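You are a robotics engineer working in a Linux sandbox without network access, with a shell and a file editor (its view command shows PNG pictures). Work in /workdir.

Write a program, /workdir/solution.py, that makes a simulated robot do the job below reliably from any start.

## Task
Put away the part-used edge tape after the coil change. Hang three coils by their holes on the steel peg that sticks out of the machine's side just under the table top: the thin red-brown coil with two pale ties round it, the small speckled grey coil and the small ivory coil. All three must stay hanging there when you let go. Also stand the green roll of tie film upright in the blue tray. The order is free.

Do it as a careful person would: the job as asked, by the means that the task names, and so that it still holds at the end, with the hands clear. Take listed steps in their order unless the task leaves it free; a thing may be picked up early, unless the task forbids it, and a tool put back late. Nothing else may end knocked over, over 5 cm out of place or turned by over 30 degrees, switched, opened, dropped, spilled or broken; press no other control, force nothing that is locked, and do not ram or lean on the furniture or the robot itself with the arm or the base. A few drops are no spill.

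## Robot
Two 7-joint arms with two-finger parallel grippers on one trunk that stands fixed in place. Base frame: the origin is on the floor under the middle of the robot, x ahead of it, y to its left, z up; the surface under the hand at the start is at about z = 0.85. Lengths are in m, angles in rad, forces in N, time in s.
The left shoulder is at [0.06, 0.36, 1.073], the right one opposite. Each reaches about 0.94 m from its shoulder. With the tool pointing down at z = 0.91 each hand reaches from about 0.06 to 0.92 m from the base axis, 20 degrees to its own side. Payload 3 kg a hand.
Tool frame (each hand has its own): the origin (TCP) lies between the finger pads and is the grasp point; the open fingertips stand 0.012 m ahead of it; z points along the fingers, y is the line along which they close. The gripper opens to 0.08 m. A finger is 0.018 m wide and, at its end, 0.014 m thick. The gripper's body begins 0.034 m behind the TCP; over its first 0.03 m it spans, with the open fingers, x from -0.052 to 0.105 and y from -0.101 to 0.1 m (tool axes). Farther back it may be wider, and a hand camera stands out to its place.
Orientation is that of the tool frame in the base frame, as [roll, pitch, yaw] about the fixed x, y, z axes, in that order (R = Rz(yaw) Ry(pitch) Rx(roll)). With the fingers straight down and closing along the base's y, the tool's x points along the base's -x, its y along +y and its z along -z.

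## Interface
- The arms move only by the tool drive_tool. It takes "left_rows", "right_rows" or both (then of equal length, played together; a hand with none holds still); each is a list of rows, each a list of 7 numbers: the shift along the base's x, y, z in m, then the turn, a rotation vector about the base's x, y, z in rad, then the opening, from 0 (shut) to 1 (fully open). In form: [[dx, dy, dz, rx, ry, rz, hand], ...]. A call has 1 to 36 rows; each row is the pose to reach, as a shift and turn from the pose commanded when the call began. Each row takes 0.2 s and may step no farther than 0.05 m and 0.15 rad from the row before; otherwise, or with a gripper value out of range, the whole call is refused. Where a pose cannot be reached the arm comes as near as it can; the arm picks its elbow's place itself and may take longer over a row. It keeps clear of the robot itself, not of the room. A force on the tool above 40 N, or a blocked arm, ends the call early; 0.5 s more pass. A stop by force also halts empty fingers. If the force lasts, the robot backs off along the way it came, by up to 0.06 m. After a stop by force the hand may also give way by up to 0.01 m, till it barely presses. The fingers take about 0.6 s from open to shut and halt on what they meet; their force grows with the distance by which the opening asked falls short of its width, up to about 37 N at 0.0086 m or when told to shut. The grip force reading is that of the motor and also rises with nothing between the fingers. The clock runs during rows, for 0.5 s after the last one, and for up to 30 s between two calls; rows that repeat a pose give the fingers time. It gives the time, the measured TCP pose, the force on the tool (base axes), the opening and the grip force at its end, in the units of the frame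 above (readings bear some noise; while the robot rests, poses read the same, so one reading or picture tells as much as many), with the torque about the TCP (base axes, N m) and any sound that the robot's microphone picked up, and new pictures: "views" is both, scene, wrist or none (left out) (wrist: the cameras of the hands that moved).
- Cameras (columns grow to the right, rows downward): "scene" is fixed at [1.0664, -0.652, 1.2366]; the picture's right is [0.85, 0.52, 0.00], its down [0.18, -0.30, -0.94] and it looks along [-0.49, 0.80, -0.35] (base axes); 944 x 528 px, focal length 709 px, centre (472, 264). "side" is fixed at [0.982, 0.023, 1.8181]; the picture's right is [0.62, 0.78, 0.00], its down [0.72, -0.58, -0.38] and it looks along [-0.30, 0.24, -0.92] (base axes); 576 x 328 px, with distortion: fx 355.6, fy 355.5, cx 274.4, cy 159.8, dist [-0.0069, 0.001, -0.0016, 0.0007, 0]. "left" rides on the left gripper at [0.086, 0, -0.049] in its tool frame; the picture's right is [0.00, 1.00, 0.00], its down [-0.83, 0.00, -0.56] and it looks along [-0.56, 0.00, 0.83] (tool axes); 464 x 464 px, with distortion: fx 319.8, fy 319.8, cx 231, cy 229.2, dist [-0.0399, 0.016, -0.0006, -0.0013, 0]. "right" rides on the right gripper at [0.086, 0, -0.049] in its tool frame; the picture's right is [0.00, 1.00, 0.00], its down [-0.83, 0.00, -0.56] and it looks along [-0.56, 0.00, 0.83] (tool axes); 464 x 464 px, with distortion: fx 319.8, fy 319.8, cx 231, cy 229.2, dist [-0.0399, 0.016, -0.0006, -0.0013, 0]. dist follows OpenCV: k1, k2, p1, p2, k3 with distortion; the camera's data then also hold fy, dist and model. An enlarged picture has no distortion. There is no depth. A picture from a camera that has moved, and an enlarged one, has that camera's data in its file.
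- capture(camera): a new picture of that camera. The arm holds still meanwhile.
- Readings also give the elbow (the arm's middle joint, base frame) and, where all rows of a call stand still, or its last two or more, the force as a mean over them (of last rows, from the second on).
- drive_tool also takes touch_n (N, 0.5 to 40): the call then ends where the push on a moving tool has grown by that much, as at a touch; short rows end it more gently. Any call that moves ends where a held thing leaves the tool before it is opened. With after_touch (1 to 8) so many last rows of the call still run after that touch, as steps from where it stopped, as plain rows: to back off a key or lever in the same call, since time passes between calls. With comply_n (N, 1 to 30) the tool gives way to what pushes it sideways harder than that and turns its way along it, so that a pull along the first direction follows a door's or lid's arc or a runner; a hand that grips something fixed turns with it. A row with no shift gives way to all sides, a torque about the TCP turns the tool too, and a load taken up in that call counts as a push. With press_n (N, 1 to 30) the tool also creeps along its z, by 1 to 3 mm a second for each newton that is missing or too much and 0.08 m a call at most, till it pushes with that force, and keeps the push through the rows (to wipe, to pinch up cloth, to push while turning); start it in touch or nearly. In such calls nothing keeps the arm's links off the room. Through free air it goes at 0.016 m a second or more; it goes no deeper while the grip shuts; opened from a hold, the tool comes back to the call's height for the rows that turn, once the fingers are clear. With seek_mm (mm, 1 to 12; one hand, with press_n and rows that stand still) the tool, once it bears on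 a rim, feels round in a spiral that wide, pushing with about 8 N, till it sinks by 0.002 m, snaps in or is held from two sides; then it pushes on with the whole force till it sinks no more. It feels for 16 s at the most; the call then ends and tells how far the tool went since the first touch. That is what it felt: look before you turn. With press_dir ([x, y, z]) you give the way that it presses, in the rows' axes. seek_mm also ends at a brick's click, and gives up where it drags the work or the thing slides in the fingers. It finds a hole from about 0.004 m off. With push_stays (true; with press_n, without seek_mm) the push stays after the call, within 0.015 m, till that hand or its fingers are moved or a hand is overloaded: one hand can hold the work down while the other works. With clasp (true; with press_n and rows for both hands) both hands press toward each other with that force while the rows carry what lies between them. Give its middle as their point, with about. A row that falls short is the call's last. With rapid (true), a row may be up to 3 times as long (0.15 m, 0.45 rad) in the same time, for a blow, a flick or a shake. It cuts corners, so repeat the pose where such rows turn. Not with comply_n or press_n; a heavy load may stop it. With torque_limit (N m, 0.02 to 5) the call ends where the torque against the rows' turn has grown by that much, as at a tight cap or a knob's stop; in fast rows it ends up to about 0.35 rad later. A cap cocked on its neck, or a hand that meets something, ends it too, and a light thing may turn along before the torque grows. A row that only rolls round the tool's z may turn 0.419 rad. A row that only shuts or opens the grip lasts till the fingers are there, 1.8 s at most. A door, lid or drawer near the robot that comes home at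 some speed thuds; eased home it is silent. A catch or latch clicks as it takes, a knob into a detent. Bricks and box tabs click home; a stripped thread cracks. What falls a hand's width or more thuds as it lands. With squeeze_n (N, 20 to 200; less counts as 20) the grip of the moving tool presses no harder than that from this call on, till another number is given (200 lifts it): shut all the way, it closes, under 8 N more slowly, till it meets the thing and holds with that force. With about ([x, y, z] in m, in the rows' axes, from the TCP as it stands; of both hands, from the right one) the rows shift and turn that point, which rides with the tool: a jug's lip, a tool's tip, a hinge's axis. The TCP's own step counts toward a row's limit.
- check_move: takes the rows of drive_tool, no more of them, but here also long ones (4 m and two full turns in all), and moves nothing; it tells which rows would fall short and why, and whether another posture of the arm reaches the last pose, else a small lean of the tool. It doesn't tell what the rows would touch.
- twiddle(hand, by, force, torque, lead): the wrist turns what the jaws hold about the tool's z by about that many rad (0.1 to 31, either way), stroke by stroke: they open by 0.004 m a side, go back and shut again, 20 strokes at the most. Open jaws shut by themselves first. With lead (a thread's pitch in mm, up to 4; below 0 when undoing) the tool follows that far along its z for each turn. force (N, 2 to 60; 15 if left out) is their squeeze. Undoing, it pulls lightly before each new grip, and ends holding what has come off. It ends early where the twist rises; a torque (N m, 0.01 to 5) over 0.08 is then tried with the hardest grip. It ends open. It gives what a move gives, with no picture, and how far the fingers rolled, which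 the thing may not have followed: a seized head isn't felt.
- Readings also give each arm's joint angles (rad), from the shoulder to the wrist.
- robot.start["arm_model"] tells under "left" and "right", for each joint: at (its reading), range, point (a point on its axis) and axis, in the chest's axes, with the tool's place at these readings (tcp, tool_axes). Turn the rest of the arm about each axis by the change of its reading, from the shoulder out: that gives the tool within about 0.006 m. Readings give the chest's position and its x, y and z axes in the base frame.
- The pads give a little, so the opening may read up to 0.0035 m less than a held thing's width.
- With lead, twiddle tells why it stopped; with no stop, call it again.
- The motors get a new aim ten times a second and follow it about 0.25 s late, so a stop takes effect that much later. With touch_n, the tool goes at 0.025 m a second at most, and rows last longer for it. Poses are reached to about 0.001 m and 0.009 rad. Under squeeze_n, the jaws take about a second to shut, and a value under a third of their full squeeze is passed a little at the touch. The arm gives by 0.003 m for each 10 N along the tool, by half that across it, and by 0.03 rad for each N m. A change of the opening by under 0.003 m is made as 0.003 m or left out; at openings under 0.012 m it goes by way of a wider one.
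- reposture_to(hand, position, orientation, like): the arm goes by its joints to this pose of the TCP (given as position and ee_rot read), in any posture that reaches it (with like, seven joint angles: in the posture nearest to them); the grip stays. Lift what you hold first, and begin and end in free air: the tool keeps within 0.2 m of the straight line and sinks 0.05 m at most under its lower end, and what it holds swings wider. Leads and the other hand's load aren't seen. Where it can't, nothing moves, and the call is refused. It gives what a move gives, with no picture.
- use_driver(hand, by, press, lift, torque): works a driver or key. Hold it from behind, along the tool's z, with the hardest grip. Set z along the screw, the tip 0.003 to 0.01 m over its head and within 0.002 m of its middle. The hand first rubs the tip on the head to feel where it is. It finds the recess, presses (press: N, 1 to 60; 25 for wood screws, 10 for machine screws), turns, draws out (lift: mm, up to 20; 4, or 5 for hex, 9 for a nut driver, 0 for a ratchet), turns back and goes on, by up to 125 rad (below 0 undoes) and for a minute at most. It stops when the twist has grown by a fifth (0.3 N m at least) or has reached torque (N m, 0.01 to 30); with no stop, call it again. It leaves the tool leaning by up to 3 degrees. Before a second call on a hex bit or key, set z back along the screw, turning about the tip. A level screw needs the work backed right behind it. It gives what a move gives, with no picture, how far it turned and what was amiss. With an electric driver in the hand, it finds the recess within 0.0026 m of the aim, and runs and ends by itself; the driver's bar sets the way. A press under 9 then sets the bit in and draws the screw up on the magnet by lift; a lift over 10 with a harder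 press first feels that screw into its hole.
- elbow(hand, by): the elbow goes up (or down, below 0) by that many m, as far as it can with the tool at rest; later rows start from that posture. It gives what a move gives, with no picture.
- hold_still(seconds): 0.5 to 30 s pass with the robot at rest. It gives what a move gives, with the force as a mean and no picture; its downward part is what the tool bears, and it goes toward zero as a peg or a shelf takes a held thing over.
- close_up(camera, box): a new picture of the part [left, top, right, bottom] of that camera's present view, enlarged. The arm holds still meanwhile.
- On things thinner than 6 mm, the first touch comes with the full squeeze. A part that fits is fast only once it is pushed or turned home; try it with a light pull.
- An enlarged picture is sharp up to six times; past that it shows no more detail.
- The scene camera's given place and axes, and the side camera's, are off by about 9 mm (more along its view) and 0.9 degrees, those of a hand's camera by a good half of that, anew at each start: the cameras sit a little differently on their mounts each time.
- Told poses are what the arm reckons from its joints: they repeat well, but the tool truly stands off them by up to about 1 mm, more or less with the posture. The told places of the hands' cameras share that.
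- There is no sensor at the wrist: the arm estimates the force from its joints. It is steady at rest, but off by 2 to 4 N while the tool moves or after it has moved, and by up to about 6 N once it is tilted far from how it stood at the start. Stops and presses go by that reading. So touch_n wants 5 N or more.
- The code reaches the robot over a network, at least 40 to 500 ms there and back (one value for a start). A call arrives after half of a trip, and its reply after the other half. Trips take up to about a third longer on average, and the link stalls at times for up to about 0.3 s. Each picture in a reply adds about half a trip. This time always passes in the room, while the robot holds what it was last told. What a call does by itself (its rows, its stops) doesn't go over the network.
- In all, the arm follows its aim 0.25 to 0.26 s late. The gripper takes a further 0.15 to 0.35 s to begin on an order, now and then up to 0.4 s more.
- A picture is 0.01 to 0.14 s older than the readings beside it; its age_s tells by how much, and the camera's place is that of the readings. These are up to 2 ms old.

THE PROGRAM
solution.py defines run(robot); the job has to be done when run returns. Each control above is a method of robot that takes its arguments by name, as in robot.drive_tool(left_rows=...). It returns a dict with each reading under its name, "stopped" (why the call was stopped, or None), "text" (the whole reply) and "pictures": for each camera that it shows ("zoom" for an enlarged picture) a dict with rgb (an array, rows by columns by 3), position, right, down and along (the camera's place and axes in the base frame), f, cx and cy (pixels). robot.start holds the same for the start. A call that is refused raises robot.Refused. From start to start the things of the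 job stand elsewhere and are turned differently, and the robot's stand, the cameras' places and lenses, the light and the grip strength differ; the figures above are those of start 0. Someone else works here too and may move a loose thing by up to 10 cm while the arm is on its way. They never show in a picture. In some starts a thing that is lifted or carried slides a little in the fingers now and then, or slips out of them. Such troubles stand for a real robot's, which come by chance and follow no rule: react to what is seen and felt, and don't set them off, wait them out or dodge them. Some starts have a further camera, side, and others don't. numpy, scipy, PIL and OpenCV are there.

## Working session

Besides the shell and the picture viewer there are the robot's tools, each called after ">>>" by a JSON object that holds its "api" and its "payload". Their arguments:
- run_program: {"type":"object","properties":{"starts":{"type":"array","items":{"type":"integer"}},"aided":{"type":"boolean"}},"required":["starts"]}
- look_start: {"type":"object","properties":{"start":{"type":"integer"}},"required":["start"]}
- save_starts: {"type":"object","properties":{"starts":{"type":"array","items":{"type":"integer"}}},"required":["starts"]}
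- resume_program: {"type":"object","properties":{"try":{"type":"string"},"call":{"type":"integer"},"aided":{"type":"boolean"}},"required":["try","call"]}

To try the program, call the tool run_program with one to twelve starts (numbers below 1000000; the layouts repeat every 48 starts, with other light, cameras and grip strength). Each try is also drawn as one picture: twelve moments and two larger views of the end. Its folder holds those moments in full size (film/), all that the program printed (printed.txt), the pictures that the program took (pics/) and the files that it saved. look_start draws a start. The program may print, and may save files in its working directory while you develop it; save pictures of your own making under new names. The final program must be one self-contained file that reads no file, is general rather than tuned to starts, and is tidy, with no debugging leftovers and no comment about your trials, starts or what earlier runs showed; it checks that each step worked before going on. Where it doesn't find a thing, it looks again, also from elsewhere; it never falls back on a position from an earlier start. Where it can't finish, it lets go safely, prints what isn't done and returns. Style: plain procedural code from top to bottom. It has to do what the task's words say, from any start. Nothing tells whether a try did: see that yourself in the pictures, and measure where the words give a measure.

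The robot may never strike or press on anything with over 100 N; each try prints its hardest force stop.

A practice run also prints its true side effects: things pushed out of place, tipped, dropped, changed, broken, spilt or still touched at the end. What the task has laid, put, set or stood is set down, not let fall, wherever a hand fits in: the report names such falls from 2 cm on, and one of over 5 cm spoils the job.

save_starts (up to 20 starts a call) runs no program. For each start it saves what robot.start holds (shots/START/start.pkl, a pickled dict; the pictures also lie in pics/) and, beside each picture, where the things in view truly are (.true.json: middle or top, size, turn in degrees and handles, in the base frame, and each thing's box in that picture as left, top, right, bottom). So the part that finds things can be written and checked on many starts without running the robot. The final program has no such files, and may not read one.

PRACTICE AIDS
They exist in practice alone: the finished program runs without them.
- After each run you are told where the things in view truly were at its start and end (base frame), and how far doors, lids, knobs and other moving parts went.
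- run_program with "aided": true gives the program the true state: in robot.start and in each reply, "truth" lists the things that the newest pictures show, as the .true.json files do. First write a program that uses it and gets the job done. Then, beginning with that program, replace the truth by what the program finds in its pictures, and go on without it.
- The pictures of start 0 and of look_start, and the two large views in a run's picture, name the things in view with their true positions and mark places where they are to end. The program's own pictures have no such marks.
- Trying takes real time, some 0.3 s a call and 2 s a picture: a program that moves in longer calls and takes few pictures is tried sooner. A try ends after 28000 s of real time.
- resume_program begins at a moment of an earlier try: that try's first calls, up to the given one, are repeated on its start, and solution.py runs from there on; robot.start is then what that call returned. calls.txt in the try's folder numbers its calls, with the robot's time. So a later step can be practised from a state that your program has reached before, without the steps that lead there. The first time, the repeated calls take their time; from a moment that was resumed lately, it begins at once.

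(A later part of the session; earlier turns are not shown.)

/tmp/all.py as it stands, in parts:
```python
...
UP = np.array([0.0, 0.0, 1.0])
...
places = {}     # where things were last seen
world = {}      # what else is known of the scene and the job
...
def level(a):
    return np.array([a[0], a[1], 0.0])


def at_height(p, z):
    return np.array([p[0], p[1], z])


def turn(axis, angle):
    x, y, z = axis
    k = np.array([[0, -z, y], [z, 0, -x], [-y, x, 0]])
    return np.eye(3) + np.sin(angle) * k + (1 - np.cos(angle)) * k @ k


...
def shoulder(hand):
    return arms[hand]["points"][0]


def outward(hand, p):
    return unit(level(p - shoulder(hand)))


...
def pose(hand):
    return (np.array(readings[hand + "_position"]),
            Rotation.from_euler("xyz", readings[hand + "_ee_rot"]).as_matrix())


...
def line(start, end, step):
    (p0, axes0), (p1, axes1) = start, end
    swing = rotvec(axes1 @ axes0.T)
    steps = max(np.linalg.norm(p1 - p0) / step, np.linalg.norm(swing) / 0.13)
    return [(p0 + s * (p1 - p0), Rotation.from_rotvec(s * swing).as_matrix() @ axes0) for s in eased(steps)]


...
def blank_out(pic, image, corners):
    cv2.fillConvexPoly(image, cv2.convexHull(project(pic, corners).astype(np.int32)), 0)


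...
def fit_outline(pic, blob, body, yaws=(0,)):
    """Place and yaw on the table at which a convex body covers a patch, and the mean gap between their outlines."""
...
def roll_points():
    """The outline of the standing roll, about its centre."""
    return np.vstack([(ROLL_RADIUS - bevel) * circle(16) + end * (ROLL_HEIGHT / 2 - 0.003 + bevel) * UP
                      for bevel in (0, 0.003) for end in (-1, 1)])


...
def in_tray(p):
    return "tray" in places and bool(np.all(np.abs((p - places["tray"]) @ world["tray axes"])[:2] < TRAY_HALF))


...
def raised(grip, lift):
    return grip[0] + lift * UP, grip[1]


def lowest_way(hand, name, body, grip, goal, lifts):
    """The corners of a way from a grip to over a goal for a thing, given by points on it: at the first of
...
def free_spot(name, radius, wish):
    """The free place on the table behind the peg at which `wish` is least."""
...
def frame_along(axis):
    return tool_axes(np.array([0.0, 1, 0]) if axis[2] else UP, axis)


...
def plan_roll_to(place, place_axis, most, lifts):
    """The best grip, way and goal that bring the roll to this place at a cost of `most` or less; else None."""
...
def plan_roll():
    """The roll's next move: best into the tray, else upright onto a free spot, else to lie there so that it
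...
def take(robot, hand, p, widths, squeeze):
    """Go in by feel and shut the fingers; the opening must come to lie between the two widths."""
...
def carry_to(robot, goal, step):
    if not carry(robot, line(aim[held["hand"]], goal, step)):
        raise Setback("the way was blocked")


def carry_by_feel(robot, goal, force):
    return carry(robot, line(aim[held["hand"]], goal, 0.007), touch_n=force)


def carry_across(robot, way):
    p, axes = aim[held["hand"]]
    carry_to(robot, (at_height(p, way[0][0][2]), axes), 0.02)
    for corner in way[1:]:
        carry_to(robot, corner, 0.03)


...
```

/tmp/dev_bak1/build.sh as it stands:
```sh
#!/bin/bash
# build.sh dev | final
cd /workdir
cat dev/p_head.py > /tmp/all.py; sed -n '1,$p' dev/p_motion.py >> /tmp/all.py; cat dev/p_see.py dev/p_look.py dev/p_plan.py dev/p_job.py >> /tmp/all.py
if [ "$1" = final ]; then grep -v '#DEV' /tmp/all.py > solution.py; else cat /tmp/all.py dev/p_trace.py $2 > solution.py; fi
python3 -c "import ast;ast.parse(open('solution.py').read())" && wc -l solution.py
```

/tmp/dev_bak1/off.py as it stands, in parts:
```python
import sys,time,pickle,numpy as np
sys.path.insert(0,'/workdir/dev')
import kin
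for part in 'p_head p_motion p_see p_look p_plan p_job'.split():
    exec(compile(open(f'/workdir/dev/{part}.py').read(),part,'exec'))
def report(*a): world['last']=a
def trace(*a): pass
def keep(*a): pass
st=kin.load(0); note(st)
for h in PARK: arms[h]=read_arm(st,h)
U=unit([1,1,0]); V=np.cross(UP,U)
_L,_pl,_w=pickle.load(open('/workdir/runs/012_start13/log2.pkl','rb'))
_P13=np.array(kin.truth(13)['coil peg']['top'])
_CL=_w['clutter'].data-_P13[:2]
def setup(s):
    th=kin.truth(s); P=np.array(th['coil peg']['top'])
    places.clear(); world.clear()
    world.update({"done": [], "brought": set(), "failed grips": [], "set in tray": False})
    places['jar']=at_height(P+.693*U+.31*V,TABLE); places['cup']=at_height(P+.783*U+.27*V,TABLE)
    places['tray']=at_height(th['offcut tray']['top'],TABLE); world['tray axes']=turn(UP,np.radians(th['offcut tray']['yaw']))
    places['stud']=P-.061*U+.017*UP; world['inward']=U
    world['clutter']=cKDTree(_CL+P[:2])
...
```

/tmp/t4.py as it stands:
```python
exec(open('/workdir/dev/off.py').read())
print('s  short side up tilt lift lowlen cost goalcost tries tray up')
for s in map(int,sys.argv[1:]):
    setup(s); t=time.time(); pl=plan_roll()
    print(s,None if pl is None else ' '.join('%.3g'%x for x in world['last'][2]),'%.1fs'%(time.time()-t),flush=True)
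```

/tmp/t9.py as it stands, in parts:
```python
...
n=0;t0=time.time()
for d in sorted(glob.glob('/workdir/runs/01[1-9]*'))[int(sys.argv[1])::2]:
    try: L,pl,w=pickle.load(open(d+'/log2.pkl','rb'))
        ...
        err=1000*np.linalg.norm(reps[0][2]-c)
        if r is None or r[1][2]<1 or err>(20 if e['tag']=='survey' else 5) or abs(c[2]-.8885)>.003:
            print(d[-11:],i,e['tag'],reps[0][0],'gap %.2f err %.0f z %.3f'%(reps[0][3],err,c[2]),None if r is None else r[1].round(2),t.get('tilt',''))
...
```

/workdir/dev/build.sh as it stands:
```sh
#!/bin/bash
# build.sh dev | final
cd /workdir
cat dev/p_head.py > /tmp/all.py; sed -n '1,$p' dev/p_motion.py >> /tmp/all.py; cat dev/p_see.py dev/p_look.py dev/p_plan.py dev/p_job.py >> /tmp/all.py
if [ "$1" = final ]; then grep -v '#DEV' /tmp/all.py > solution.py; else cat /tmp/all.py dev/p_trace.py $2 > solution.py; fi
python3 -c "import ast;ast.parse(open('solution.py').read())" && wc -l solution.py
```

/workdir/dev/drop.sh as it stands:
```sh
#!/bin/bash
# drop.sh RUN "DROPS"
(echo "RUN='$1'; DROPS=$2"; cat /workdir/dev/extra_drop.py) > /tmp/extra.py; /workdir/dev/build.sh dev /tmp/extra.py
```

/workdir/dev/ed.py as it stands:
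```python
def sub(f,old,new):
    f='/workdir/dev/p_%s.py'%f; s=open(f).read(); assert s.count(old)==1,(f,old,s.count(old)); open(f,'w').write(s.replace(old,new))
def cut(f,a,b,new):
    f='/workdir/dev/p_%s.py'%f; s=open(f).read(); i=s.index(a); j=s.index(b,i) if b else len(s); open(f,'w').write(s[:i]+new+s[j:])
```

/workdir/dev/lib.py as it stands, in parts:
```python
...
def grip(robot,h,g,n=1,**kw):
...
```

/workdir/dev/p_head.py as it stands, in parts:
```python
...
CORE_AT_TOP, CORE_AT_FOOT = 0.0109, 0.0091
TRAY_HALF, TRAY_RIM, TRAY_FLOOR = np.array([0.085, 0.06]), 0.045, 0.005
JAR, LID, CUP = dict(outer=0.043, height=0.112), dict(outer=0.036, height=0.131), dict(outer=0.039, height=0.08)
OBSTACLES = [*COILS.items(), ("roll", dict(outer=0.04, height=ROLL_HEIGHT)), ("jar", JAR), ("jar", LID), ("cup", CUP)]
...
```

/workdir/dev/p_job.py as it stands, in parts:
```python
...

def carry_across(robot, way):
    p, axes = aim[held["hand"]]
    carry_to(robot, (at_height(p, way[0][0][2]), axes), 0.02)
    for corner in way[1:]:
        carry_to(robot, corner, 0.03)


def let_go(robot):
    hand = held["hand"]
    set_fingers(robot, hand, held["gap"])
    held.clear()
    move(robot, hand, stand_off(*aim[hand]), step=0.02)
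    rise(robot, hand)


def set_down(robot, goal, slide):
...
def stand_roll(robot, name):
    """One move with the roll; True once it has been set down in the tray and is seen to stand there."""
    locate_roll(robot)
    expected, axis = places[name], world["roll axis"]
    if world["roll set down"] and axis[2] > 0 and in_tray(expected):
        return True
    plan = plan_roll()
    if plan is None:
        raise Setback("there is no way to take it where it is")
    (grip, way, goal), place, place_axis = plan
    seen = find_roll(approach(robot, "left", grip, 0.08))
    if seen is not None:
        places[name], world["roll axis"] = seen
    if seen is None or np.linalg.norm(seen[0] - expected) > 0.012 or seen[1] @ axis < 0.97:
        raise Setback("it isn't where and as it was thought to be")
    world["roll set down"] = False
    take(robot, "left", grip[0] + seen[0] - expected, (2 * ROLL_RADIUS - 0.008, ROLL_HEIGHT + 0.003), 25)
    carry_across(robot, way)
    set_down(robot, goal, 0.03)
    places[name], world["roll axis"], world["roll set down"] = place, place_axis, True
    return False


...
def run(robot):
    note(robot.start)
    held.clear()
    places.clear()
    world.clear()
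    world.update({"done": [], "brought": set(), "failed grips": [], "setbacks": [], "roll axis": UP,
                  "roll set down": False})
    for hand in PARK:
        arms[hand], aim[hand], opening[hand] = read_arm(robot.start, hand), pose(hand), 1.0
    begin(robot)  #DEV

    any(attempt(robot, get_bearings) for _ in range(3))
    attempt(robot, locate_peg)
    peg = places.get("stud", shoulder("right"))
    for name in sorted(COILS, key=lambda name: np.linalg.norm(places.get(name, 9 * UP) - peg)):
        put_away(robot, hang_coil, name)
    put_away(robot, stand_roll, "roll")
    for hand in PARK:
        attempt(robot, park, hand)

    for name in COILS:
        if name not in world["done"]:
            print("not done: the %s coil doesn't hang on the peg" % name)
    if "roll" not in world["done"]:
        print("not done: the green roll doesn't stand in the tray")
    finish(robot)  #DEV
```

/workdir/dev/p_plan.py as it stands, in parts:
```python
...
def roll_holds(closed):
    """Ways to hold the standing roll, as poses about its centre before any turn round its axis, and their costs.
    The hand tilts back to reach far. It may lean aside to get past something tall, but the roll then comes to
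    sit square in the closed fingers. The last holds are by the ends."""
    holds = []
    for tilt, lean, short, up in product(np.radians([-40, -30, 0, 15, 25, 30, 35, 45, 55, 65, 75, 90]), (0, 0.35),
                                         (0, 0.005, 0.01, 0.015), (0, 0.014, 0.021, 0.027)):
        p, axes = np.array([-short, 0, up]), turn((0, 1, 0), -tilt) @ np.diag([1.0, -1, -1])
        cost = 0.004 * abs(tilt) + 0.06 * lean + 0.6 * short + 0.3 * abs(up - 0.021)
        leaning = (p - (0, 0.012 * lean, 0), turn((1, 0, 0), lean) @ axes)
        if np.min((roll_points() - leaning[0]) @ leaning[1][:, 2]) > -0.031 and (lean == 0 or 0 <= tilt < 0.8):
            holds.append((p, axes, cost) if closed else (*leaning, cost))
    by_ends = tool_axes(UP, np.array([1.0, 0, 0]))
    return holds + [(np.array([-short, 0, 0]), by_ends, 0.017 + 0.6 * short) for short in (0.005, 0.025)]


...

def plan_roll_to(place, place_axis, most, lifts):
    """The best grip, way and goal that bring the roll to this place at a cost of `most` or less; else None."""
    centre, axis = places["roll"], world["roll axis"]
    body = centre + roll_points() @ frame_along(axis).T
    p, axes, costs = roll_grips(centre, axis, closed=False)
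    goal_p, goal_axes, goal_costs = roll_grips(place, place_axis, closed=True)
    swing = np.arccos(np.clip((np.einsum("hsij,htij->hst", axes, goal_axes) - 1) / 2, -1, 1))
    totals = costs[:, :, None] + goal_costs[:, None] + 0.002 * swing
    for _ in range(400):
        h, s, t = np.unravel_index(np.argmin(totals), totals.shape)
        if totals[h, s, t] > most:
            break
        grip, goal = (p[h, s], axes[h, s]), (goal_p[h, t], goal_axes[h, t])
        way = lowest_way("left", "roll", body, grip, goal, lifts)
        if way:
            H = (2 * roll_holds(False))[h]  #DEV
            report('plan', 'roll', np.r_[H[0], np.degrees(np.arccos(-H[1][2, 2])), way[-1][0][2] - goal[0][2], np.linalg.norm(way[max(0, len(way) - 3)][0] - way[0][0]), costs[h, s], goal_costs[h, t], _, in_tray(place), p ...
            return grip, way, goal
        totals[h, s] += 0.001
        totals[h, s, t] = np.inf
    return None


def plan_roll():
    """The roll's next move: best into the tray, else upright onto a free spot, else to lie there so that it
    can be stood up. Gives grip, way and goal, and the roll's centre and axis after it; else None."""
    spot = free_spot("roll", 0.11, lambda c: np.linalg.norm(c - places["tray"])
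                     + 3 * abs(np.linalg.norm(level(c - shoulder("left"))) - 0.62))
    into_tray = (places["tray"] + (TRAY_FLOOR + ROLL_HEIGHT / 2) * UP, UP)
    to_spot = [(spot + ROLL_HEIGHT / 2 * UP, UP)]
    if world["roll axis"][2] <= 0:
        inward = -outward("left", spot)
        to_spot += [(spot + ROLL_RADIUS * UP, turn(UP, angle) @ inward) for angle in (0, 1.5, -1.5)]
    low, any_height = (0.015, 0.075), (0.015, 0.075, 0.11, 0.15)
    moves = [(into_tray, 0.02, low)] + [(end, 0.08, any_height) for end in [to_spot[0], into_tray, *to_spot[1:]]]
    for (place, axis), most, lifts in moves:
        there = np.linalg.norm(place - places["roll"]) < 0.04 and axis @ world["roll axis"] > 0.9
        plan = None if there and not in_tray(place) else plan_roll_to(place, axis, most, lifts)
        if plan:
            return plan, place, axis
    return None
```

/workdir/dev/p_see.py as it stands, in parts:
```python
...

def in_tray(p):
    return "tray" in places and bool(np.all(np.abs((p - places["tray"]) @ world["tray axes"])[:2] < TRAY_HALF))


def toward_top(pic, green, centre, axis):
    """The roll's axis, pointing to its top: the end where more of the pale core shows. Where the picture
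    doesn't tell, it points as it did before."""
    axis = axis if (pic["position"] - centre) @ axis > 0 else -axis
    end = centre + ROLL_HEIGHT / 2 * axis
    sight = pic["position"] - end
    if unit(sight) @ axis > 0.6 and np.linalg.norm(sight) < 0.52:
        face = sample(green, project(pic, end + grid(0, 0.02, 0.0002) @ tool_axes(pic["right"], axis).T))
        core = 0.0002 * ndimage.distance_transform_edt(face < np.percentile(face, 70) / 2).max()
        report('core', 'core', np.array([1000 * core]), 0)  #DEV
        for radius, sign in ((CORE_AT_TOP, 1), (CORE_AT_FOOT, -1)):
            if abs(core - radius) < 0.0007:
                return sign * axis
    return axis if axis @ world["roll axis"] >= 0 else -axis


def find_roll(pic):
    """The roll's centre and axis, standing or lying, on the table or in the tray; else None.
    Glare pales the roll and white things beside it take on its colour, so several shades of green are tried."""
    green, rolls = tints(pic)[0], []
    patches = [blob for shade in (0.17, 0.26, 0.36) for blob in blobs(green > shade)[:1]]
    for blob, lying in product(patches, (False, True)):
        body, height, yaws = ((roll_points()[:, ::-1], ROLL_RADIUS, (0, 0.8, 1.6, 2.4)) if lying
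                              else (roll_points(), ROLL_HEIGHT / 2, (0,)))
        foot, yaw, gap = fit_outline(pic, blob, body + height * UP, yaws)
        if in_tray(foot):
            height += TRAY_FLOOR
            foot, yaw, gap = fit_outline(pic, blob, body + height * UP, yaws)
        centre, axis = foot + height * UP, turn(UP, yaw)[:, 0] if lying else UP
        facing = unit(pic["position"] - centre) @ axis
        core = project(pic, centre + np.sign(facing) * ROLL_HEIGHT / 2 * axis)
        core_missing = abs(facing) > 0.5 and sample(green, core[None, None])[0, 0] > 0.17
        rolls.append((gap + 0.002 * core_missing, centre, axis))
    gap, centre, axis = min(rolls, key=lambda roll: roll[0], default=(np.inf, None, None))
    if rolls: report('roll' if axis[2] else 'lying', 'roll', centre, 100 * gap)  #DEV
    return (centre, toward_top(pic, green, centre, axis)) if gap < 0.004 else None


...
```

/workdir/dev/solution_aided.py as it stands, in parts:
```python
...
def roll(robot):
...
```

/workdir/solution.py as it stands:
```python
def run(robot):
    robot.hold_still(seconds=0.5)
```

```bash
cd /workdir && python3 - <<'EOF'
exec(open('dev/ed.py').read())
sub('see','''def toward_top(''','''def behind_tray_walls(pic):
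    """The picture without those walls of the tray that hide a part of what is in it."""
    clear = pic["clear"].copy()
    corners = places["tray"] + [(1, 1), (1, -1), (-1, -1), (-1, 1)] * TRAY_HALF @ world["tray axes"].T[:2]
    for ends in np.stack([corners, np.roll(corners, 1, 0)], 1):
        if (pic["position"] - ends.mean(0)) @ (ends.mean(0) - places["tray"]) > 0:
            blank_out(pic, clear, np.vstack([ends, ends + (TRAY_RIM + 0.004) * UP]))
    return dict(pic, clear=clear)


def toward_top(''')
sub('see','''            height += TRAY_FLOOR
            foot, yaw, gap = fit_outline(pic, blob,''','''            height += TRAY_FLOOR
            foot, yaw, gap = fit_outline(behind_tray_walls(pic), blob,''')
sub('plan','''    return holds + [(np.array([-short, 0, 0]), by_ends, 0.017 + 0.6 * short) for short in (0.005, 0.025)]
''','''    return holds + [(np.array([-short, 0, 0]), by_ends, 0.01 + 0.1 * short) for short in (0.005, 0.027)]
''')
cut('plan','''def plan_roll():''',None,'''def plan_roll():
    """The roll's next move: best into the tray, else upright onto a free spot, else to lie there so that it
    can be stood up. If it has fallen into the tray, it comes out first. Gives grip, way and goal, and the
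    roll's centre and axis after the move; else None."""
    spot = free_spot("roll", 0.11, lambda c: np.linalg.norm(c - places["tray"])
                     + 3 * abs(np.linalg.norm(level(c - shoulder("left"))) - 0.62))
    into_tray = (places["tray"] + (TRAY_FLOOR + ROLL_HEIGHT / 2) * UP, UP)
    upright = (spot + ROLL_HEIGHT / 2 * UP, UP)
    lying = [(spot + ROLL_RADIUS * UP, turn(UP, angle) @ -outward("left", spot))
             for angle in (0, 1.5, -1.5) if world["roll axis"][2] <= 0]
    moves = [] if in_tray(places["roll"]) else [(into_tray, 0.02)]
    moves += [(end, 0.035) for end in [upright, *lying]] + [(end, 0.08) for end in [upright, into_tray, *lying]]
    for (place, axis), most in moves:
        there = np.linalg.norm(place - places["roll"]) < 0.04 and axis @ world["roll axis"] > 0.9
        lifts = (0.015, 0.075) + (0.11, 0.15) * (most > 0.02)
        plan = None if there and not in_tray(place) else plan_roll_to(place, axis, most, lifts)
        if plan:
            return plan, place, axis
    return None
''')
EOF
sed -i "s#runs/01\[1-9\]\*#runs/01[4-8]*#; s/err>(20 if e\['tag'\]=='survey' else 5)/err>(20 if e['tag']=='survey' else 4)/" /tmp/t9.py
(python3 /tmp/t9.py 0 >/tmp/o0 & python3 /tmp/t9.py 1 >/tmp/o1; wait); cat /tmp/o0 /tmp/o1 | grep -v "^015.*lying"
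```

```text
014_start14 4 locate_roll lying gap 0.06 err 3 z 0.884 [ 0.98 -0.18 -0.  ] 90
014_start14 5 approach lying gap 0.02 err 4 z 0.884 [ 0.99 -0.17 -0.  ] 90
014_start14 6 locate_roll lying gap 0.05 err 3 z 0.879 [ 0.94 -0.35 -0.  ] 90
014_start14 7 approach lying gap 0.02 err 3 z 0.879 [ 0.93 -0.37  0.  ] 90
014_start14 8 locate_roll lying gap 0.05 err 3 z 0.879 [ 0.94 -0.35 -0.  ] 90
014_start14 9 approach lying gap 0.04 err 5 z 0.879 [ 0.93 -0.38 -0.  ] 90
016_start50 23 locate_roll roll gap 0.05 err 4 z 0.886 [0. 0. 1.] 0
016_start58 29 locate_roll lying gap 0.08 err 1 z 0.884 [ 0.83 -0.56  0.  ] 90
016_start58 30 approach lying gap 0.06 err 4 z 0.884 [-0.84  0.55 -0.  ] 90
016_start58 31 locate_roll lying gap 0.09 err 2 z 0.883 [-0.99  0.12 -0.  ] 90
016_start58 32 approach lying gap 0.04 err 3 z 0.883 [-0.99  0.12 -0.  ] 90
016_start58 33 locate_roll lying gap 0.04 err 2 z 0.883 [ 1.   -0.06 -0.  ] 90
016_start58 34 approach lying gap 0.07 err 4 z 0.883 [-1.    0.05 -0.  ] 90
016_start58 35 locate_roll lying gap 0.04 err 2 z 0.883 [-1.    0.06 -0.  ] 90
016_start58 36 approach lying gap 0.05 err 5 z 0.883 [-1.    0.07 -0.  ] 90
016_start58 37 locate_roll lying gap 0.04 err 2 z 0.883 [-1.    0.07  0.  ] 90
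016_start58 38 approach lying gap 0.07 err 4 z 0.883 [-1.    0.05 -0.  ] 90
016_start58 39 locate_roll roll gap 0.21 err 6 z 0.887 [-0. -0. -1.] 178
016_start58 40 approach roll gap 0.12 err 2 z 0.887 [-0. -0. -1.] 178
016_start58 41 locate_roll lying gap 0.08 err 2 z 0.885 [-0.99  0.14 -0.  ] 93
016_start58 42 approach lying gap 0.07 err 1 z 0.885 [-0.99  0.13 -0.  ] 93
016_start58 43 locate_roll roll gap 0.07 err 2 z 0.892 [0. 0. 1.] 4
69 0.44873439401820087
015_start14 17 approach roll gap 0.14 err 4 z 0.891 [0. 0. 1.] 0
018_start58 1 survey lying gap 0.15 err 4 z 0.884 [-0.82  0.57  0.  ] 90
018_start58 2 locate_roll lying gap 0.08 err 2 z 0.884 [ 0.82 -0.57  0.  ] 90
018_start58 3 approach lying gap 0.05 err 3 z 0.884 [-0.81  0.59 -0.  ] 90
018_start58 4 locate_roll lying gap 0.08 err 2 z 0.884 [ 0.82 -0.57  0.  ] 90
018_start58 5 approach lying gap 0.06 err 3 z 0.884 [-0.81  0.59 -0.  ] 90
018_start58 6 locate_roll lying gap 0.08 err 2 z 0.884 [ 0.82 -0.58 -0.  ] 90
018_start58 7 approach lying gap 0.13 err 8 z 0.884 [-0.88  0.48  0.  ] 90
018_start58 8 locate_roll lying gap 0.08 err 2 z 0.884 [ 0.82 -0.58  0.  ] 90
018_start58 9 approach lying gap 0.05 err 3 z 0.884 [-0.8   0.59 -0.  ] 90
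018_start58 10 locate_roll lying gap 0.08 err 2 z 0.884 [ 0.83 -0.56  0.  ] 90
018_start58 11 approach lying gap 0.18 err 4 z 0.884 [-0.85  0.52 -0.  ] 90
018_start58 12 locate_roll lying gap 0.08 err 2 z 0.884 [ 0.82 -0.57 -0.  ] 90
018_start58 13 approach lying gap 0.22 err 9 z 0.884 [-0.88  0.47  0.  ] 90
018_start58 14 locate_roll lying gap 0.08 err 2 z 0.884 [ 0.82 -0.58  0.  ] 90
018_start58 15 approach lying gap 0.23 err 8 z 0.884 [-0.87  0.49  0.  ] 90
018_start58 16 locate_roll lying gap 0.08 err 2 z 0.884 [ 0.82 -0.58  0.  ] 90
018_start58 17 approach lying gap 0.19 err 3 z 0.884 [-0.85  0.52 -0.  ] 90
78 0.40401297960525906
```

```bash
cd /workdir && python3 - <<'EOF'
exec(open('dev/ed.py').read())
sub('see','''    corners = places["tray"] + [(1, 1), (1, -1), (-1, -1), (-1, 1)] * TRAY_HALF @ world["tray axes"].T[:2]
''','''    corners = places["tray"] + [(1, 1), (1, -1), (-1, -1), (-1, 1)] * (TRAY_HALF - 0.004) @ world["tray axes"].T[:2]
''')
EOF
python3 /tmp/t9.py 1 | grep "018.*approach"; (python3 /tmp/t4.py 1 13 35 19 17 27); dev/drop.sh 016_start58 "[]"
```

```text
018_start58 3 approach lying gap 0.05 err 3 z 0.884 [-0.81  0.59 -0.  ] 90
018_start58 5 approach lying gap 0.05 err 2 z 0.884 [-0.8   0.59 -0.  ] 90
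018_start58 7 approach roll gap inf err 65 z 0.884 None 90
018_start58 9 approach lying gap 0.04 err 2 z 0.884 [-0.81  0.59  0.  ] 90
018_start58 11 approach roll gap inf err 81 z 0.884 None 90
018_start58 13 approach roll gap inf err 63 z 0.884 None 90
018_start58 15 approach roll gap inf err 65 z 0.884 None 90
018_start58 17 approach roll gap inf err 65 z 0.884 None 90
s  short side up tilt lift lowlen cost goalcost tries tray up
1 -0.005 0 0.027 65 0.015 0 0.00781 0.00667 3 0 1 3.0s
13 0 -0.0042 0.021 39.7 0.075 0 0.0222 0.0118 29 0 1 2.6s
35 0 0 0.027 15 0.075 0 0.011 0.00185 13 1 1 1.9s
19 0 0 0.021 30 0.075 0.0535 0.00583 0.00107 3 1 1 1.6s
17 0 0 0.027 45 0.075 0.204 0.00268 0.011 0 1 1 1.3s
27 0 0 0.027 0 0.075 0 0.00462 0.00154 9 1 1 1.8s
1395 solution.py
```

>>> {"api": "resume_program", "payload": {"try": "016_start58", "call": 166, "aided": true}}

```text
start 58: the program ran to its end; ended at 475 s after 48 calls; force stops 0; side effects: tie film was dropped, not set down; green tie film roll was let fall 5 cm into its place; picture: runs/020_start58/film.png
truly, at the start (base frame, m): red-brown tape coil middle [0.478, 0.3, 0.861], turned -56.0 degrees; coil peg top [0.542, -0.023, 0.757], turned -45.0 degrees; small grey tape coil middle [0.694, 0.115, 0.859], turned 149.0 degrees; small ivory tape coil middle [0.793, 0.362, 0.866], turned 51.0 degrees; green tie film roll middle [0.878, 0.564, 0.886], turned -17.0 degrees; offcut tray top [0.698, 0.521, 0.854], turned -129.0 degrees; tape offcut middle [0.67, 0.547, 0.854], turned -129.0 degrees; tape offcut middle [0.682, 0.522, 0.854], turned -129.0 degrees; blue offcut tray middle [0.698, 0.521, 0.872], turned -129.0 degrees; tape offcut middle [0.708, 0.512, 0.854], turned -129.0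 degrees; tape offcut middle [0.72, 0.487, 0.854], turned -129.0 degrees; lid middle [0.813, 0.686, 0.974], turned 135.0 degrees; part label middle [0.94, -0.078, 0.868], turned -135.0 degrees
truly, at the end (base frame, m): red-brown tape coil middle [0.554, -0.012, 0.658], turned -24.0 degrees; coil peg top [0.542, -0.023, 0.757], turned -45.0 degrees; small grey tape coil middle [0.575, 0.009, 0.678], turned -51.0 degrees; small ivory tape coil middle [0.525, -0.041, 0.693], turned 127.0 degrees; green tie film roll middle [0.688, 0.545, 0.891], turned -129.0 degrees; offcut tray top [0.687, 0.543, 0.854], turned -123.0 degrees; lid middle [0.813, 0.686, 0.974], turned 135.0 degrees; blue offcut tray middle [0.687, 0.543, 0.872], turned -123.0 degrees; tape offcut middle [0.672, 0.535, 0.854], turned -123.0 degrees; tape offcut middle [0.657, 0.559, 0.854], turned -125.0 degrees; tape offcut middle [0.696, 0.516, 0.854], turned -123.0 degrees; tape offcut middle [0.714, 0.501, 0.854], turned -122.0 degrees; glue pellet jar middle [0.813, 0.686, 0.914], turned 135.0 degrees
truly, parts that move: edge cleaner spray bottle trigger turns from 0 (shut) to 20 (open) degrees: -0 at the start, -0 to -0 on the way, -0 at the end
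setback in stand_roll roll: it slipped out of the fingers
done ['red', 'grey', 'ivory', 'roll']
t 475, 9 pictures
```

```bash
cd /workdir && cut -c1-215 runs/020_start58/trace.txt | grep -v "look>travel\|park\|rise\|SEE jar\|SEE cup" | head -80
```

```text
PIC 0 survey right
PIC 1 survey left
SEE tray tray 0.687 0.534 0.850 0.35 err 5 1 -4
SEE lying roll 0.709 0.573 0.885 0.15 err 1 -4 1
PIC 2 locate_roll left
SEE tray tray 0.683 0.532 0.850 0.35 err 1 -1 -4
SEE lying roll 0.709 0.578 0.885 0.08 err 1 1 1
SEE plan roll -0.015 0.000 0.021 90.000 0.075 0.000 0.023 0.008 11.000 0.000 0.000 0.03 
  l t392 approach>travel p 0.682 0.577 1.060 e 0.7/0.003 q -0.24 0.24 -0.07 1.84 -0.19 0.86 -0.80 F 1 2 1 w 0.0798 g0  
  l t394 stand_roll>approach p 0.682 0.577 0.968 e 0.6/0.003 q -0.23 0.35 -0.08 1.93 -0.22 0.66 -0.75 F 1 -0 -0 w 0.0798 g0  
PIC 3 approach left
SEE lying roll 0.710 0.577 0.885 0.09 err 2 -0 1
  l t398 take>feel p 0.691 0.585 0.900 e 0.4/0.003 q -0.24 0.49 -0.09 1.91 -0.23 0.54 -0.74 F 2 1 2 w 0.0798 g0  
  l t400 take>set_fingers p 0.690 0.585 0.899 e 0.5/0.003 q -0.24 0.49 -0.09 1.91 -0.23 0.54 -0.74 F 1 1 2 w 0.0577 g23  
  l t401 carry_across>carry_to p 0.691 0.585 0.914 e 0.5/0.002 q -0.24 0.47 -0.09 1.91 -0.22 0.57 -0.74 F 2 1 -2 w 0.0577 g23  
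  l t402 carry_across>carry_to p 0.689 0.587 0.974 e 0.6/0.002 q -0.25 0.37 -0.08 1.89 -0.21 0.68 -0.78 F 1 -0 -2 w 0.0489 g1 stopped in row 4 (left hand): the held thing left the tool; the commanded pose is now the
setback in stand_roll roll: it slipped out of the fingers
  l t404 recover>set_fingers p 0.689 0.587 0.975 e 0.4/0.002 q -0.25 0.37 -0.08 1.89 -0.21 0.68 -0.78 F 2 0 -1 w 0.0798 g0  
PIC 4 locate_roll left
SEE tray tray 0.687 0.543 0.850 0.10 err 0 0 -4
SEE lying roll 0.681 0.530 0.885 0.05 err 1 -0 1
SEE plan roll -0.005 0.000 0.021 75.000 0.075 0.000 0.016 0.006 0.000 0.000 1.000 0.03 
  l t414 approach>travel p 0.655 0.553 1.059 e 0.7/0.003 q -0.44 0.21 0.06 1.85 0.32 1.04 -1.05 F 1 1 1 w 0.0798 g0  
  l t416 stand_roll>approach p 0.654 0.553 0.958 e 0.5/0.005 q -0.44 0.33 0.07 1.95 0.36 0.82 -1.13 F 0 0 2 w 0.0798 g0  
PIC 5 approach left
SEE lying roll 0.681 0.531 0.885 0.04 err 1 1 1
SEE core core 11.072 0.00 
  l t420 take>feel p 0.663 0.542 0.890 e 0.3/0.004 q -0.43 0.46 0.09 1.96 0.39 0.69 -1.16 F 1 -1 0 w 0.0798 g0  
  l t422 take>set_fingers p 0.663 0.542 0.890 e 0.3/0.005 q -0.43 0.46 0.09 1.96 0.39 0.69 -1.16 F 1 -0 0 w 0.0598 g24  
  l t423 carry_across>carry_to p 0.662 0.542 0.904 e 0.7/0.004 q -0.42 0.43 0.09 1.96 0.38 0.72 -1.15 F 1 -0 -4 w 0.0598 g25  
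  l t424 carry_across>carry_to p 0.662 0.541 0.965 e 0.5/0.003 q -0.42 0.33 0.08 1.94 0.35 0.83 -1.10 F 0 1 -4 w 0.0598 g25  
  l t429 carry_across>carry_to p 0.672 0.299 0.982 e 0.6/0.004 q 0.41 0.90 -0.05 1.18 -0.87 2.05 -0.80 F -1 1 1 w 0.0598 g25  
  l t433 set_down>carry_by_feel p 0.672 0.299 0.908 e 7.0/0.003 q 0.41 1.02 -0.04 1.14 -0.84 1.99 -0.73 F -0 1 4 w 0.0598 g25 stopped in row 17 (left hand): the force on the tool changed by as much as was asked; the
  l t434 let_go>set_fingers p 0.672 0.299 0.908 e 0.1/0.000 q 0.41 1.02 -0.04 1.14 -0.84 1.99 -0.73 F -0 1 4 w 0.0798 g0  
  l t436 set_down>let_go p 0.691 0.254 0.941 e 0.4/0.001 q 0.47 1.16 -0.07 0.82 -0.85 2.14 -0.86 F -0 2 2 w 0.0798 g0  
PIC 6 locate_roll left
SEE tray tray 0.687 0.544 0.850 0.10 err -0 1 -4
SEE roll roll 0.671 0.303 0.886 0.05 err 1 -2 0
SEE core core 10.807 0.00 
SEE plan roll 0.000 0.000 0.021 0.000 0.075 0.099 0.000 0.001 0.000 1.000 1.000 0.00 
  l t449 approach>travel p 0.671 0.303 1.060 e 0.3/0.003 q 0.11 0.20 -0.02 1.83 0.00 1.10 0.09 F 1 1 -0 w 0.0798 g0  
  l t450 stand_roll>approach p 0.670 0.303 0.978 e 0.6/0.003 q 0.11 0.29 -0.01 1.93 0.00 0.92 0.09 F 1 0 -0 w 0.0798 g0  
PIC 7 approach left
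SEE roll roll 0.669 0.305 0.886 0.05 err -1 0 0
SEE core core 11.000 0.00 
  l t455 take>feel p 0.669 0.305 0.907 e 0.4/0.003 q 0.10 0.39 -0.01 1.98 0.01 0.76 0.08 F 0 0 1 w 0.0798 g0  
  l t456 take>set_fingers p 0.669 0.305 0.907 e 0.5/0.004 q 0.10 0.39 -0.01 1.98 0.00 0.76 0.09 F 1 0 1 w 0.0603 g24  
  l t457 carry_across>carry_to p 0.668 0.305 0.922 e 0.8/0.004 q 0.10 0.37 -0.01 1.98 0.01 0.79 0.08 F 0 -1 -3 w 0.0603 g24  
  l t459 carry_across>carry_to p 0.677 0.403 0.924 e 0.6/0.003 q -0.02 0.38 -0.06 1.95 0.03 0.81 -0.09 F 0 -0 -2 w 0.0603 g24  
  l t460 carry_across>carry_to p 0.677 0.403 0.984 e 0.4/0.003 q -0.01 0.30 -0.06 1.91 0.02 0.94 -0.08 F 1 0 -3 w 0.0603 g24  
  l t462 carry_across>carry_to p 0.687 0.544 0.987 e 0.5/0.004 q -0.18 0.40 -0.12 1.75 0.06 0.99 -0.32 F 1 -0 -3 w 0.0603 g24  
  l t466 set_down>carry_by_feel p 0.687 0.544 0.912 e 6.2/0.004 q -0.18 0.50 -0.11 1.80 0.07 0.85 -0.33 F 1 1 -1 w 0.0603 g24 stopped in row 17 (left hand): the force on the tool changed by as much as was asked; the
  l t468 let_go>set_fingers p 0.687 0.544 0.912 e 0.5/0.000 q -0.18 0.50 -0.11 1.80 0.07 0.84 -0.33 F 2 1 -0 w 0.0801 g0  
  l t469 set_down>let_go p 0.686 0.544 0.983 e 0.8/0.000 q -0.18 0.40 -0.12 1.76 0.06 0.99 -0.32 F 0 1 -2 w 0.0801 g0  
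PIC 8 locate_roll left
SEE tray tray 0.687 0.543 0.850 0.11 err 0 -0 -4
SEE roll roll 0.689 0.545 0.891 0.07 err 1 -0 0
SEE core core 11.015 0.00 
done ['red', 'grey', 'ivory', 'roll']
```

```bash
cd /workdir && python3 - <<'EOF'
exec(open('dev/ed.py').read())
sub('see','''def in_tray(p):
    return "tray" in places and bool(np.all(np.abs((p - places["tray"]) @ world["tray axes"])[:2] < TRAY_HALF))
''','''def in_tray(p, margin=0.0):
    return "tray" in places and all(np.abs((p - places["tray"]) @ world["tray axes"])[:2] < TRAY_HALF + margin)
''')
sub('plan','''    holds = []
    for tilt, lean, short, up in product(np.radians([-40, -30, 0, 15, 25, 30, 35, 45, 55, 65, 75, 90]), (0, 0.35),
                                         (0, 0.005, 0.01, 0.015), (0, 0.014, 0.021, 0.027)):
''','''    holds, tilts = [], np.radians([-40, -30, 0, 15, 25, 30, 35, 45, 55, 65, 75, 90])
    shorts = (0, 0.005, 0.01, 0.015) if world["roll axis"][2] else (0, 0.005, 0.01)
    for tilt, lean, short, up in product(tilts, (0, 0.35), shorts, (0, 0.014, 0.021, 0.027)):
''')
sub('plan','''def plan_roll_to(''','''def step_down_at_rim(way, grip, goal):
    """Let a way into the tray come down once the roll's edge is over the rim, so that it is never high over the
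    tray's floor. None if there is no room for that."""
    offset, low = (places["roll"] - grip[0]) @ grip[1], TRAY_RIM - TRAY_FLOOR + OVER_RIM
    if way[-1][0][2] - goal[0][2] < low:
        return way
    p, axes = next(at for at in line(*way[-2:], 0.003) if in_tray(at[0] + at[1] @ offset, 0.012))
    entry = (at_height(p, goal[0][2]), axes)
    body = entry[0] + (places["roll"] + roll_points() @ frame_along(world["roll axis"]).T - grip[0]) @ grip[1] @ axes.T
    rest = lowest_way("left", "roll", body, entry, goal, [low])
    return rest and way[:-1] + [(p, axes)] + rest


def plan_roll_to(''')
sub('plan','''        way = lowest_way("left", "roll", body, grip, goal, lifts)
        if way:
''','''        way = lowest_way("left", "roll", body, grip, goal, lifts)
        if way and in_tray(place):
            way = step_down_at_rim(way, grip, goal) or (way if most > 0.05 else None)
        if way:
''')
sub('plan','''way[-1][0][2] - goal[0][2], np.linalg.norm(way[max(0, len(way) - 3)][0] - way[0][0])''','''way[-1][0][2] - goal[0][2], len(way)''')
cut('plan','''def plan_roll():''',None,'''def plan_roll():
    """The roll's next move: best into the tray, else upright onto a free spot, else to lie there so that it
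    can be stood up. Gives grip, way and goal, and the roll's centre and axis after it; else None."""
    spot = free_spot("roll", 0.11, lambda c: np.linalg.norm(c - places["tray"])
                     + 3 * abs(np.linalg.norm(level(c - shoulder("left"))) - 0.62))
    into_tray = (places["tray"] + (TRAY_FLOOR + ROLL_HEIGHT / 2) * UP, UP)
    upright = (spot + ROLL_HEIGHT / 2 * UP, UP)
    lying = [(spot + ROLL_RADIUS * UP, turn(UP, angle) @ -outward("left", spot))
             for angle in (0, 1.5, -1.5) if world["roll axis"][2] <= 0]
    moves = [(into_tray, 0.02)] + [(end, 0.035) for end in [upright, *lying]]
    for (place, axis), most in moves + [(end, 0.08) for end in [upright, into_tray, *lying]]:
        there = np.linalg.norm(place - places["roll"]) < 0.04 and axis @ world["roll axis"] > 0.9
        lifts = (0.015, 0.065) + (0.1, 0.15) * (most > 0.02)
        plan = None if there and not in_tray(place) else plan_roll_to(place, axis, most, lifts)
        if plan:
            return plan, place, axis
    return None
''')
sub('head','''TRAY_HALF, TRAY_RIM, TRAY_FLOOR = np.array([0.085, 0.06]), 0.045, 0.005
''','''TRAY_HALF, TRAY_RIM, TRAY_FLOOR, OVER_RIM = np.array([0.085, 0.06]), 0.045, 0.005, 0.006
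''')
cut('job','''def carry_across(''','''def let_go''','''def carry_across(robot, way):
    """Lift the held thing and take it by the corners of a way. Steps down are taken by feel; a touch there
    means that the thing has slid in the fingers, and the rest of the way is made that much higher."""
    hand, slid = held["hand"], 0.0
    carry_to(robot, (at_height(aim[hand][0], way[0][0][2]), aim[hand][1]), 0.02)
    for before, corner in zip(way, way[1:]):
        if np.allclose(level(corner[0] - before[0]), 0) and corner[0][2] < before[0][2]:
            if carry_by_feel(robot, raised(corner, 0.002 - OVER_RIM), 5):
                slid = 0.0
            else:
                slid = pose(hand)[0][2] - corner[0][2] + OVER_RIM
        carry_to(robot, raised(corner, slid), 0.03)


''')
sub('job','''            if carry_by_feel(robot, raised(corner, 0.002 - OVER_RIM), 5):
                slid = 0.0
            else:
                slid = pose(hand)[0][2] - corner[0][2] + OVER_RIM
''','''            if not carry_by_feel(robot, raised(corner, -0.002), 5):
                slid = pose(hand)[0][2] - corner[0][2] + OVER_RIM
''')
EOF
(python3 /tmp/t4.py $(seq 0 17) >/tmp/o0 & python3 /tmp/t4.py $(seq 18 35) >/tmp/o1; wait); cat /tmp/o0 /tmp/o1
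```

```text
s  short side up tilt lift lowlen cost goalcost tries tray up
0 0 0 0.021 30 0.046 6 0.00127 0.00112 0 1 1 1.4s
1 -0.005 0 0.027 65 0.015 2 0.00781 0.00667 3 0 1 2.7s
2 0 0 0.021 15 0.046 6 0.00224 0.00234 8 1 1 1.9s
3 -0.015 0 0.021 45 0.046 6 0.00835 0.0111 0 1 1 1.4s
4 0 0 0.021 15 0.046 6 0.000708 0.00059 0 1 1 1.4s
5 0 0 0.021 25 0.046 5 0.00196 0.00103 0 1 1 1.6s
6 -0.01 0 0.027 35 0.046 6 0.00625 0.0056 0 1 1 1.2s
7 0 0 0.021 25 0.046 5 0.00229 0.000917 0 1 1 1.5s
8 -0.005 0 0.027 35 0.046 6 0.00738 0.00507 0 1 1 1.5s
9 0 0 0.021 25 0.046 6 0.00244 0.00287 0 1 1 1.4s
10 0 0 0.021 25 0.046 6 0.00231 0.00185 0 1 1 1.6s
11 -0.015 0 0.021 45 0.046 6 0.00773 0.0108 0 1 1 1.5s
12 0 0 0.021 25 0.046 6 0.00182 0.00136 0 1 1 1.3s
13 0 -0.0042 0.021 39.7 0.065 3 0.0222 0.0118 29 0 1 2.6s
14 -0.01 0 0.027 35 0.046 6 0.00538 0.00577 0 1 1 1.1s
15 0 0 0.021 25 0.046 6 0.00149 0.00104 0 1 1 1.4s
16 0 0 0.021 0 0.046 6 0.000203 1.85e-05 0 1 1 1.8s
17 0 0 0.027 45 0.046 6 0.00268 0.011 0 1 1 1.3s
s  short side up tilt lift lowlen cost goalcost tries tray up
18 0 0 0.021 25 0.046 5 0.00257 0.00225 0 1 1 1.8s
19 0 0 0.021 30 0.046 6 0.00583 0.00107 3 1 1 1.5s
20 0 0 0.021 15 0.046 6 0.00164 0.00158 0 1 1 1.6s
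21 -0.01 0 0.027 35 0.046 6 0.00771 0.00706 0 1 1 1.5s
22 0 0 0.027 35 0.046 6 0.00254 0.00219 0 1 1 1.4s
23 0 0 0.021 0 0.046 6 0.00096 0.00124 0 1 1 2.0s
24 0 0 0.021 15 0.046 5 0.00169 0.00159 0 1 1 1.4s
25 0 0 0.021 30 0.046 6 0.00177 0.00293 6 1 1 1.6s
26 -0.01 0 0.027 35 0.046 6 0.00672 0.00711 0 1 1 1.4s
27 0 0 0.027 0 0.046 5 0.00462 0.00154 9 1 1 1.8s
28 0 0 0.021 30 0.046 6 0.00301 0.00211 0 1 1 1.8s
29 0 0 0.027 35 0.046 6 0.00232 0.00217 0 1 1 1.6s
30 0 0 0.021 30 0.046 6 0.00186 0.00191 7 1 1 1.8s
31 0 0 0.021 30 0.046 6 0.0017 0.00137 0 1 1 1.4s
32 0 0 0.027 55 0.046 6 0.00385 0.0151 0 1 1 1.4s
33 0 0 0.021 30 0.046 6 0.00252 0.00124 0 1 1 1.5s
34 0 0 0.021 30 0.046 6 0.00172 0.00222 0 1 1 1.1s
35 0 0 0.027 15 0.046 5 0.011 0.00185 13 1 1 1.8s
```

```bash
cd /workdir && python3 - <<'EOF'
exec(open('dev/ed.py').read())
sub('job','''raised(corner, -0.002), 5):''','''raised(corner, -0.002), 6):''')
sub('job','''    """One move with the roll; True once it has been set down in the tray and is seen to stand there."""''','''    """One move with the roll; True once it is seen to stand in the tray."""''')
sub('job','''    if world["roll set down"] and axis[2] > 0 and in_tray(expected):''','''    if axis[2] > 0 and in_tray(expected):''')
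sub('job','''    world["roll set down"] = False
    take(''','''    take(''')
sub('job','''    places[name], world["roll axis"], world["roll set down"] = place, place_axis, True
''','''    places[name], world["roll axis"] = place, place_axis
''')
sub('job','''    world.update({"done": [], "brought": set(), "failed grips": [], "setbacks": [], "roll axis": UP,
                  "roll set down": False})
''','''    world.update({"done": [], "brought": set(), "failed grips": [], "setbacks": [], "roll axis": UP})
''')
sub('plan','''        plan = None if there and not in_tray(place) else plan_roll_to(place, axis, most, lifts)
''','''        plan = None if there else plan_roll_to(place, axis, most, lifts)
''')
EOF
dev/build.sh dev
```

```text
1372 solution.py
```

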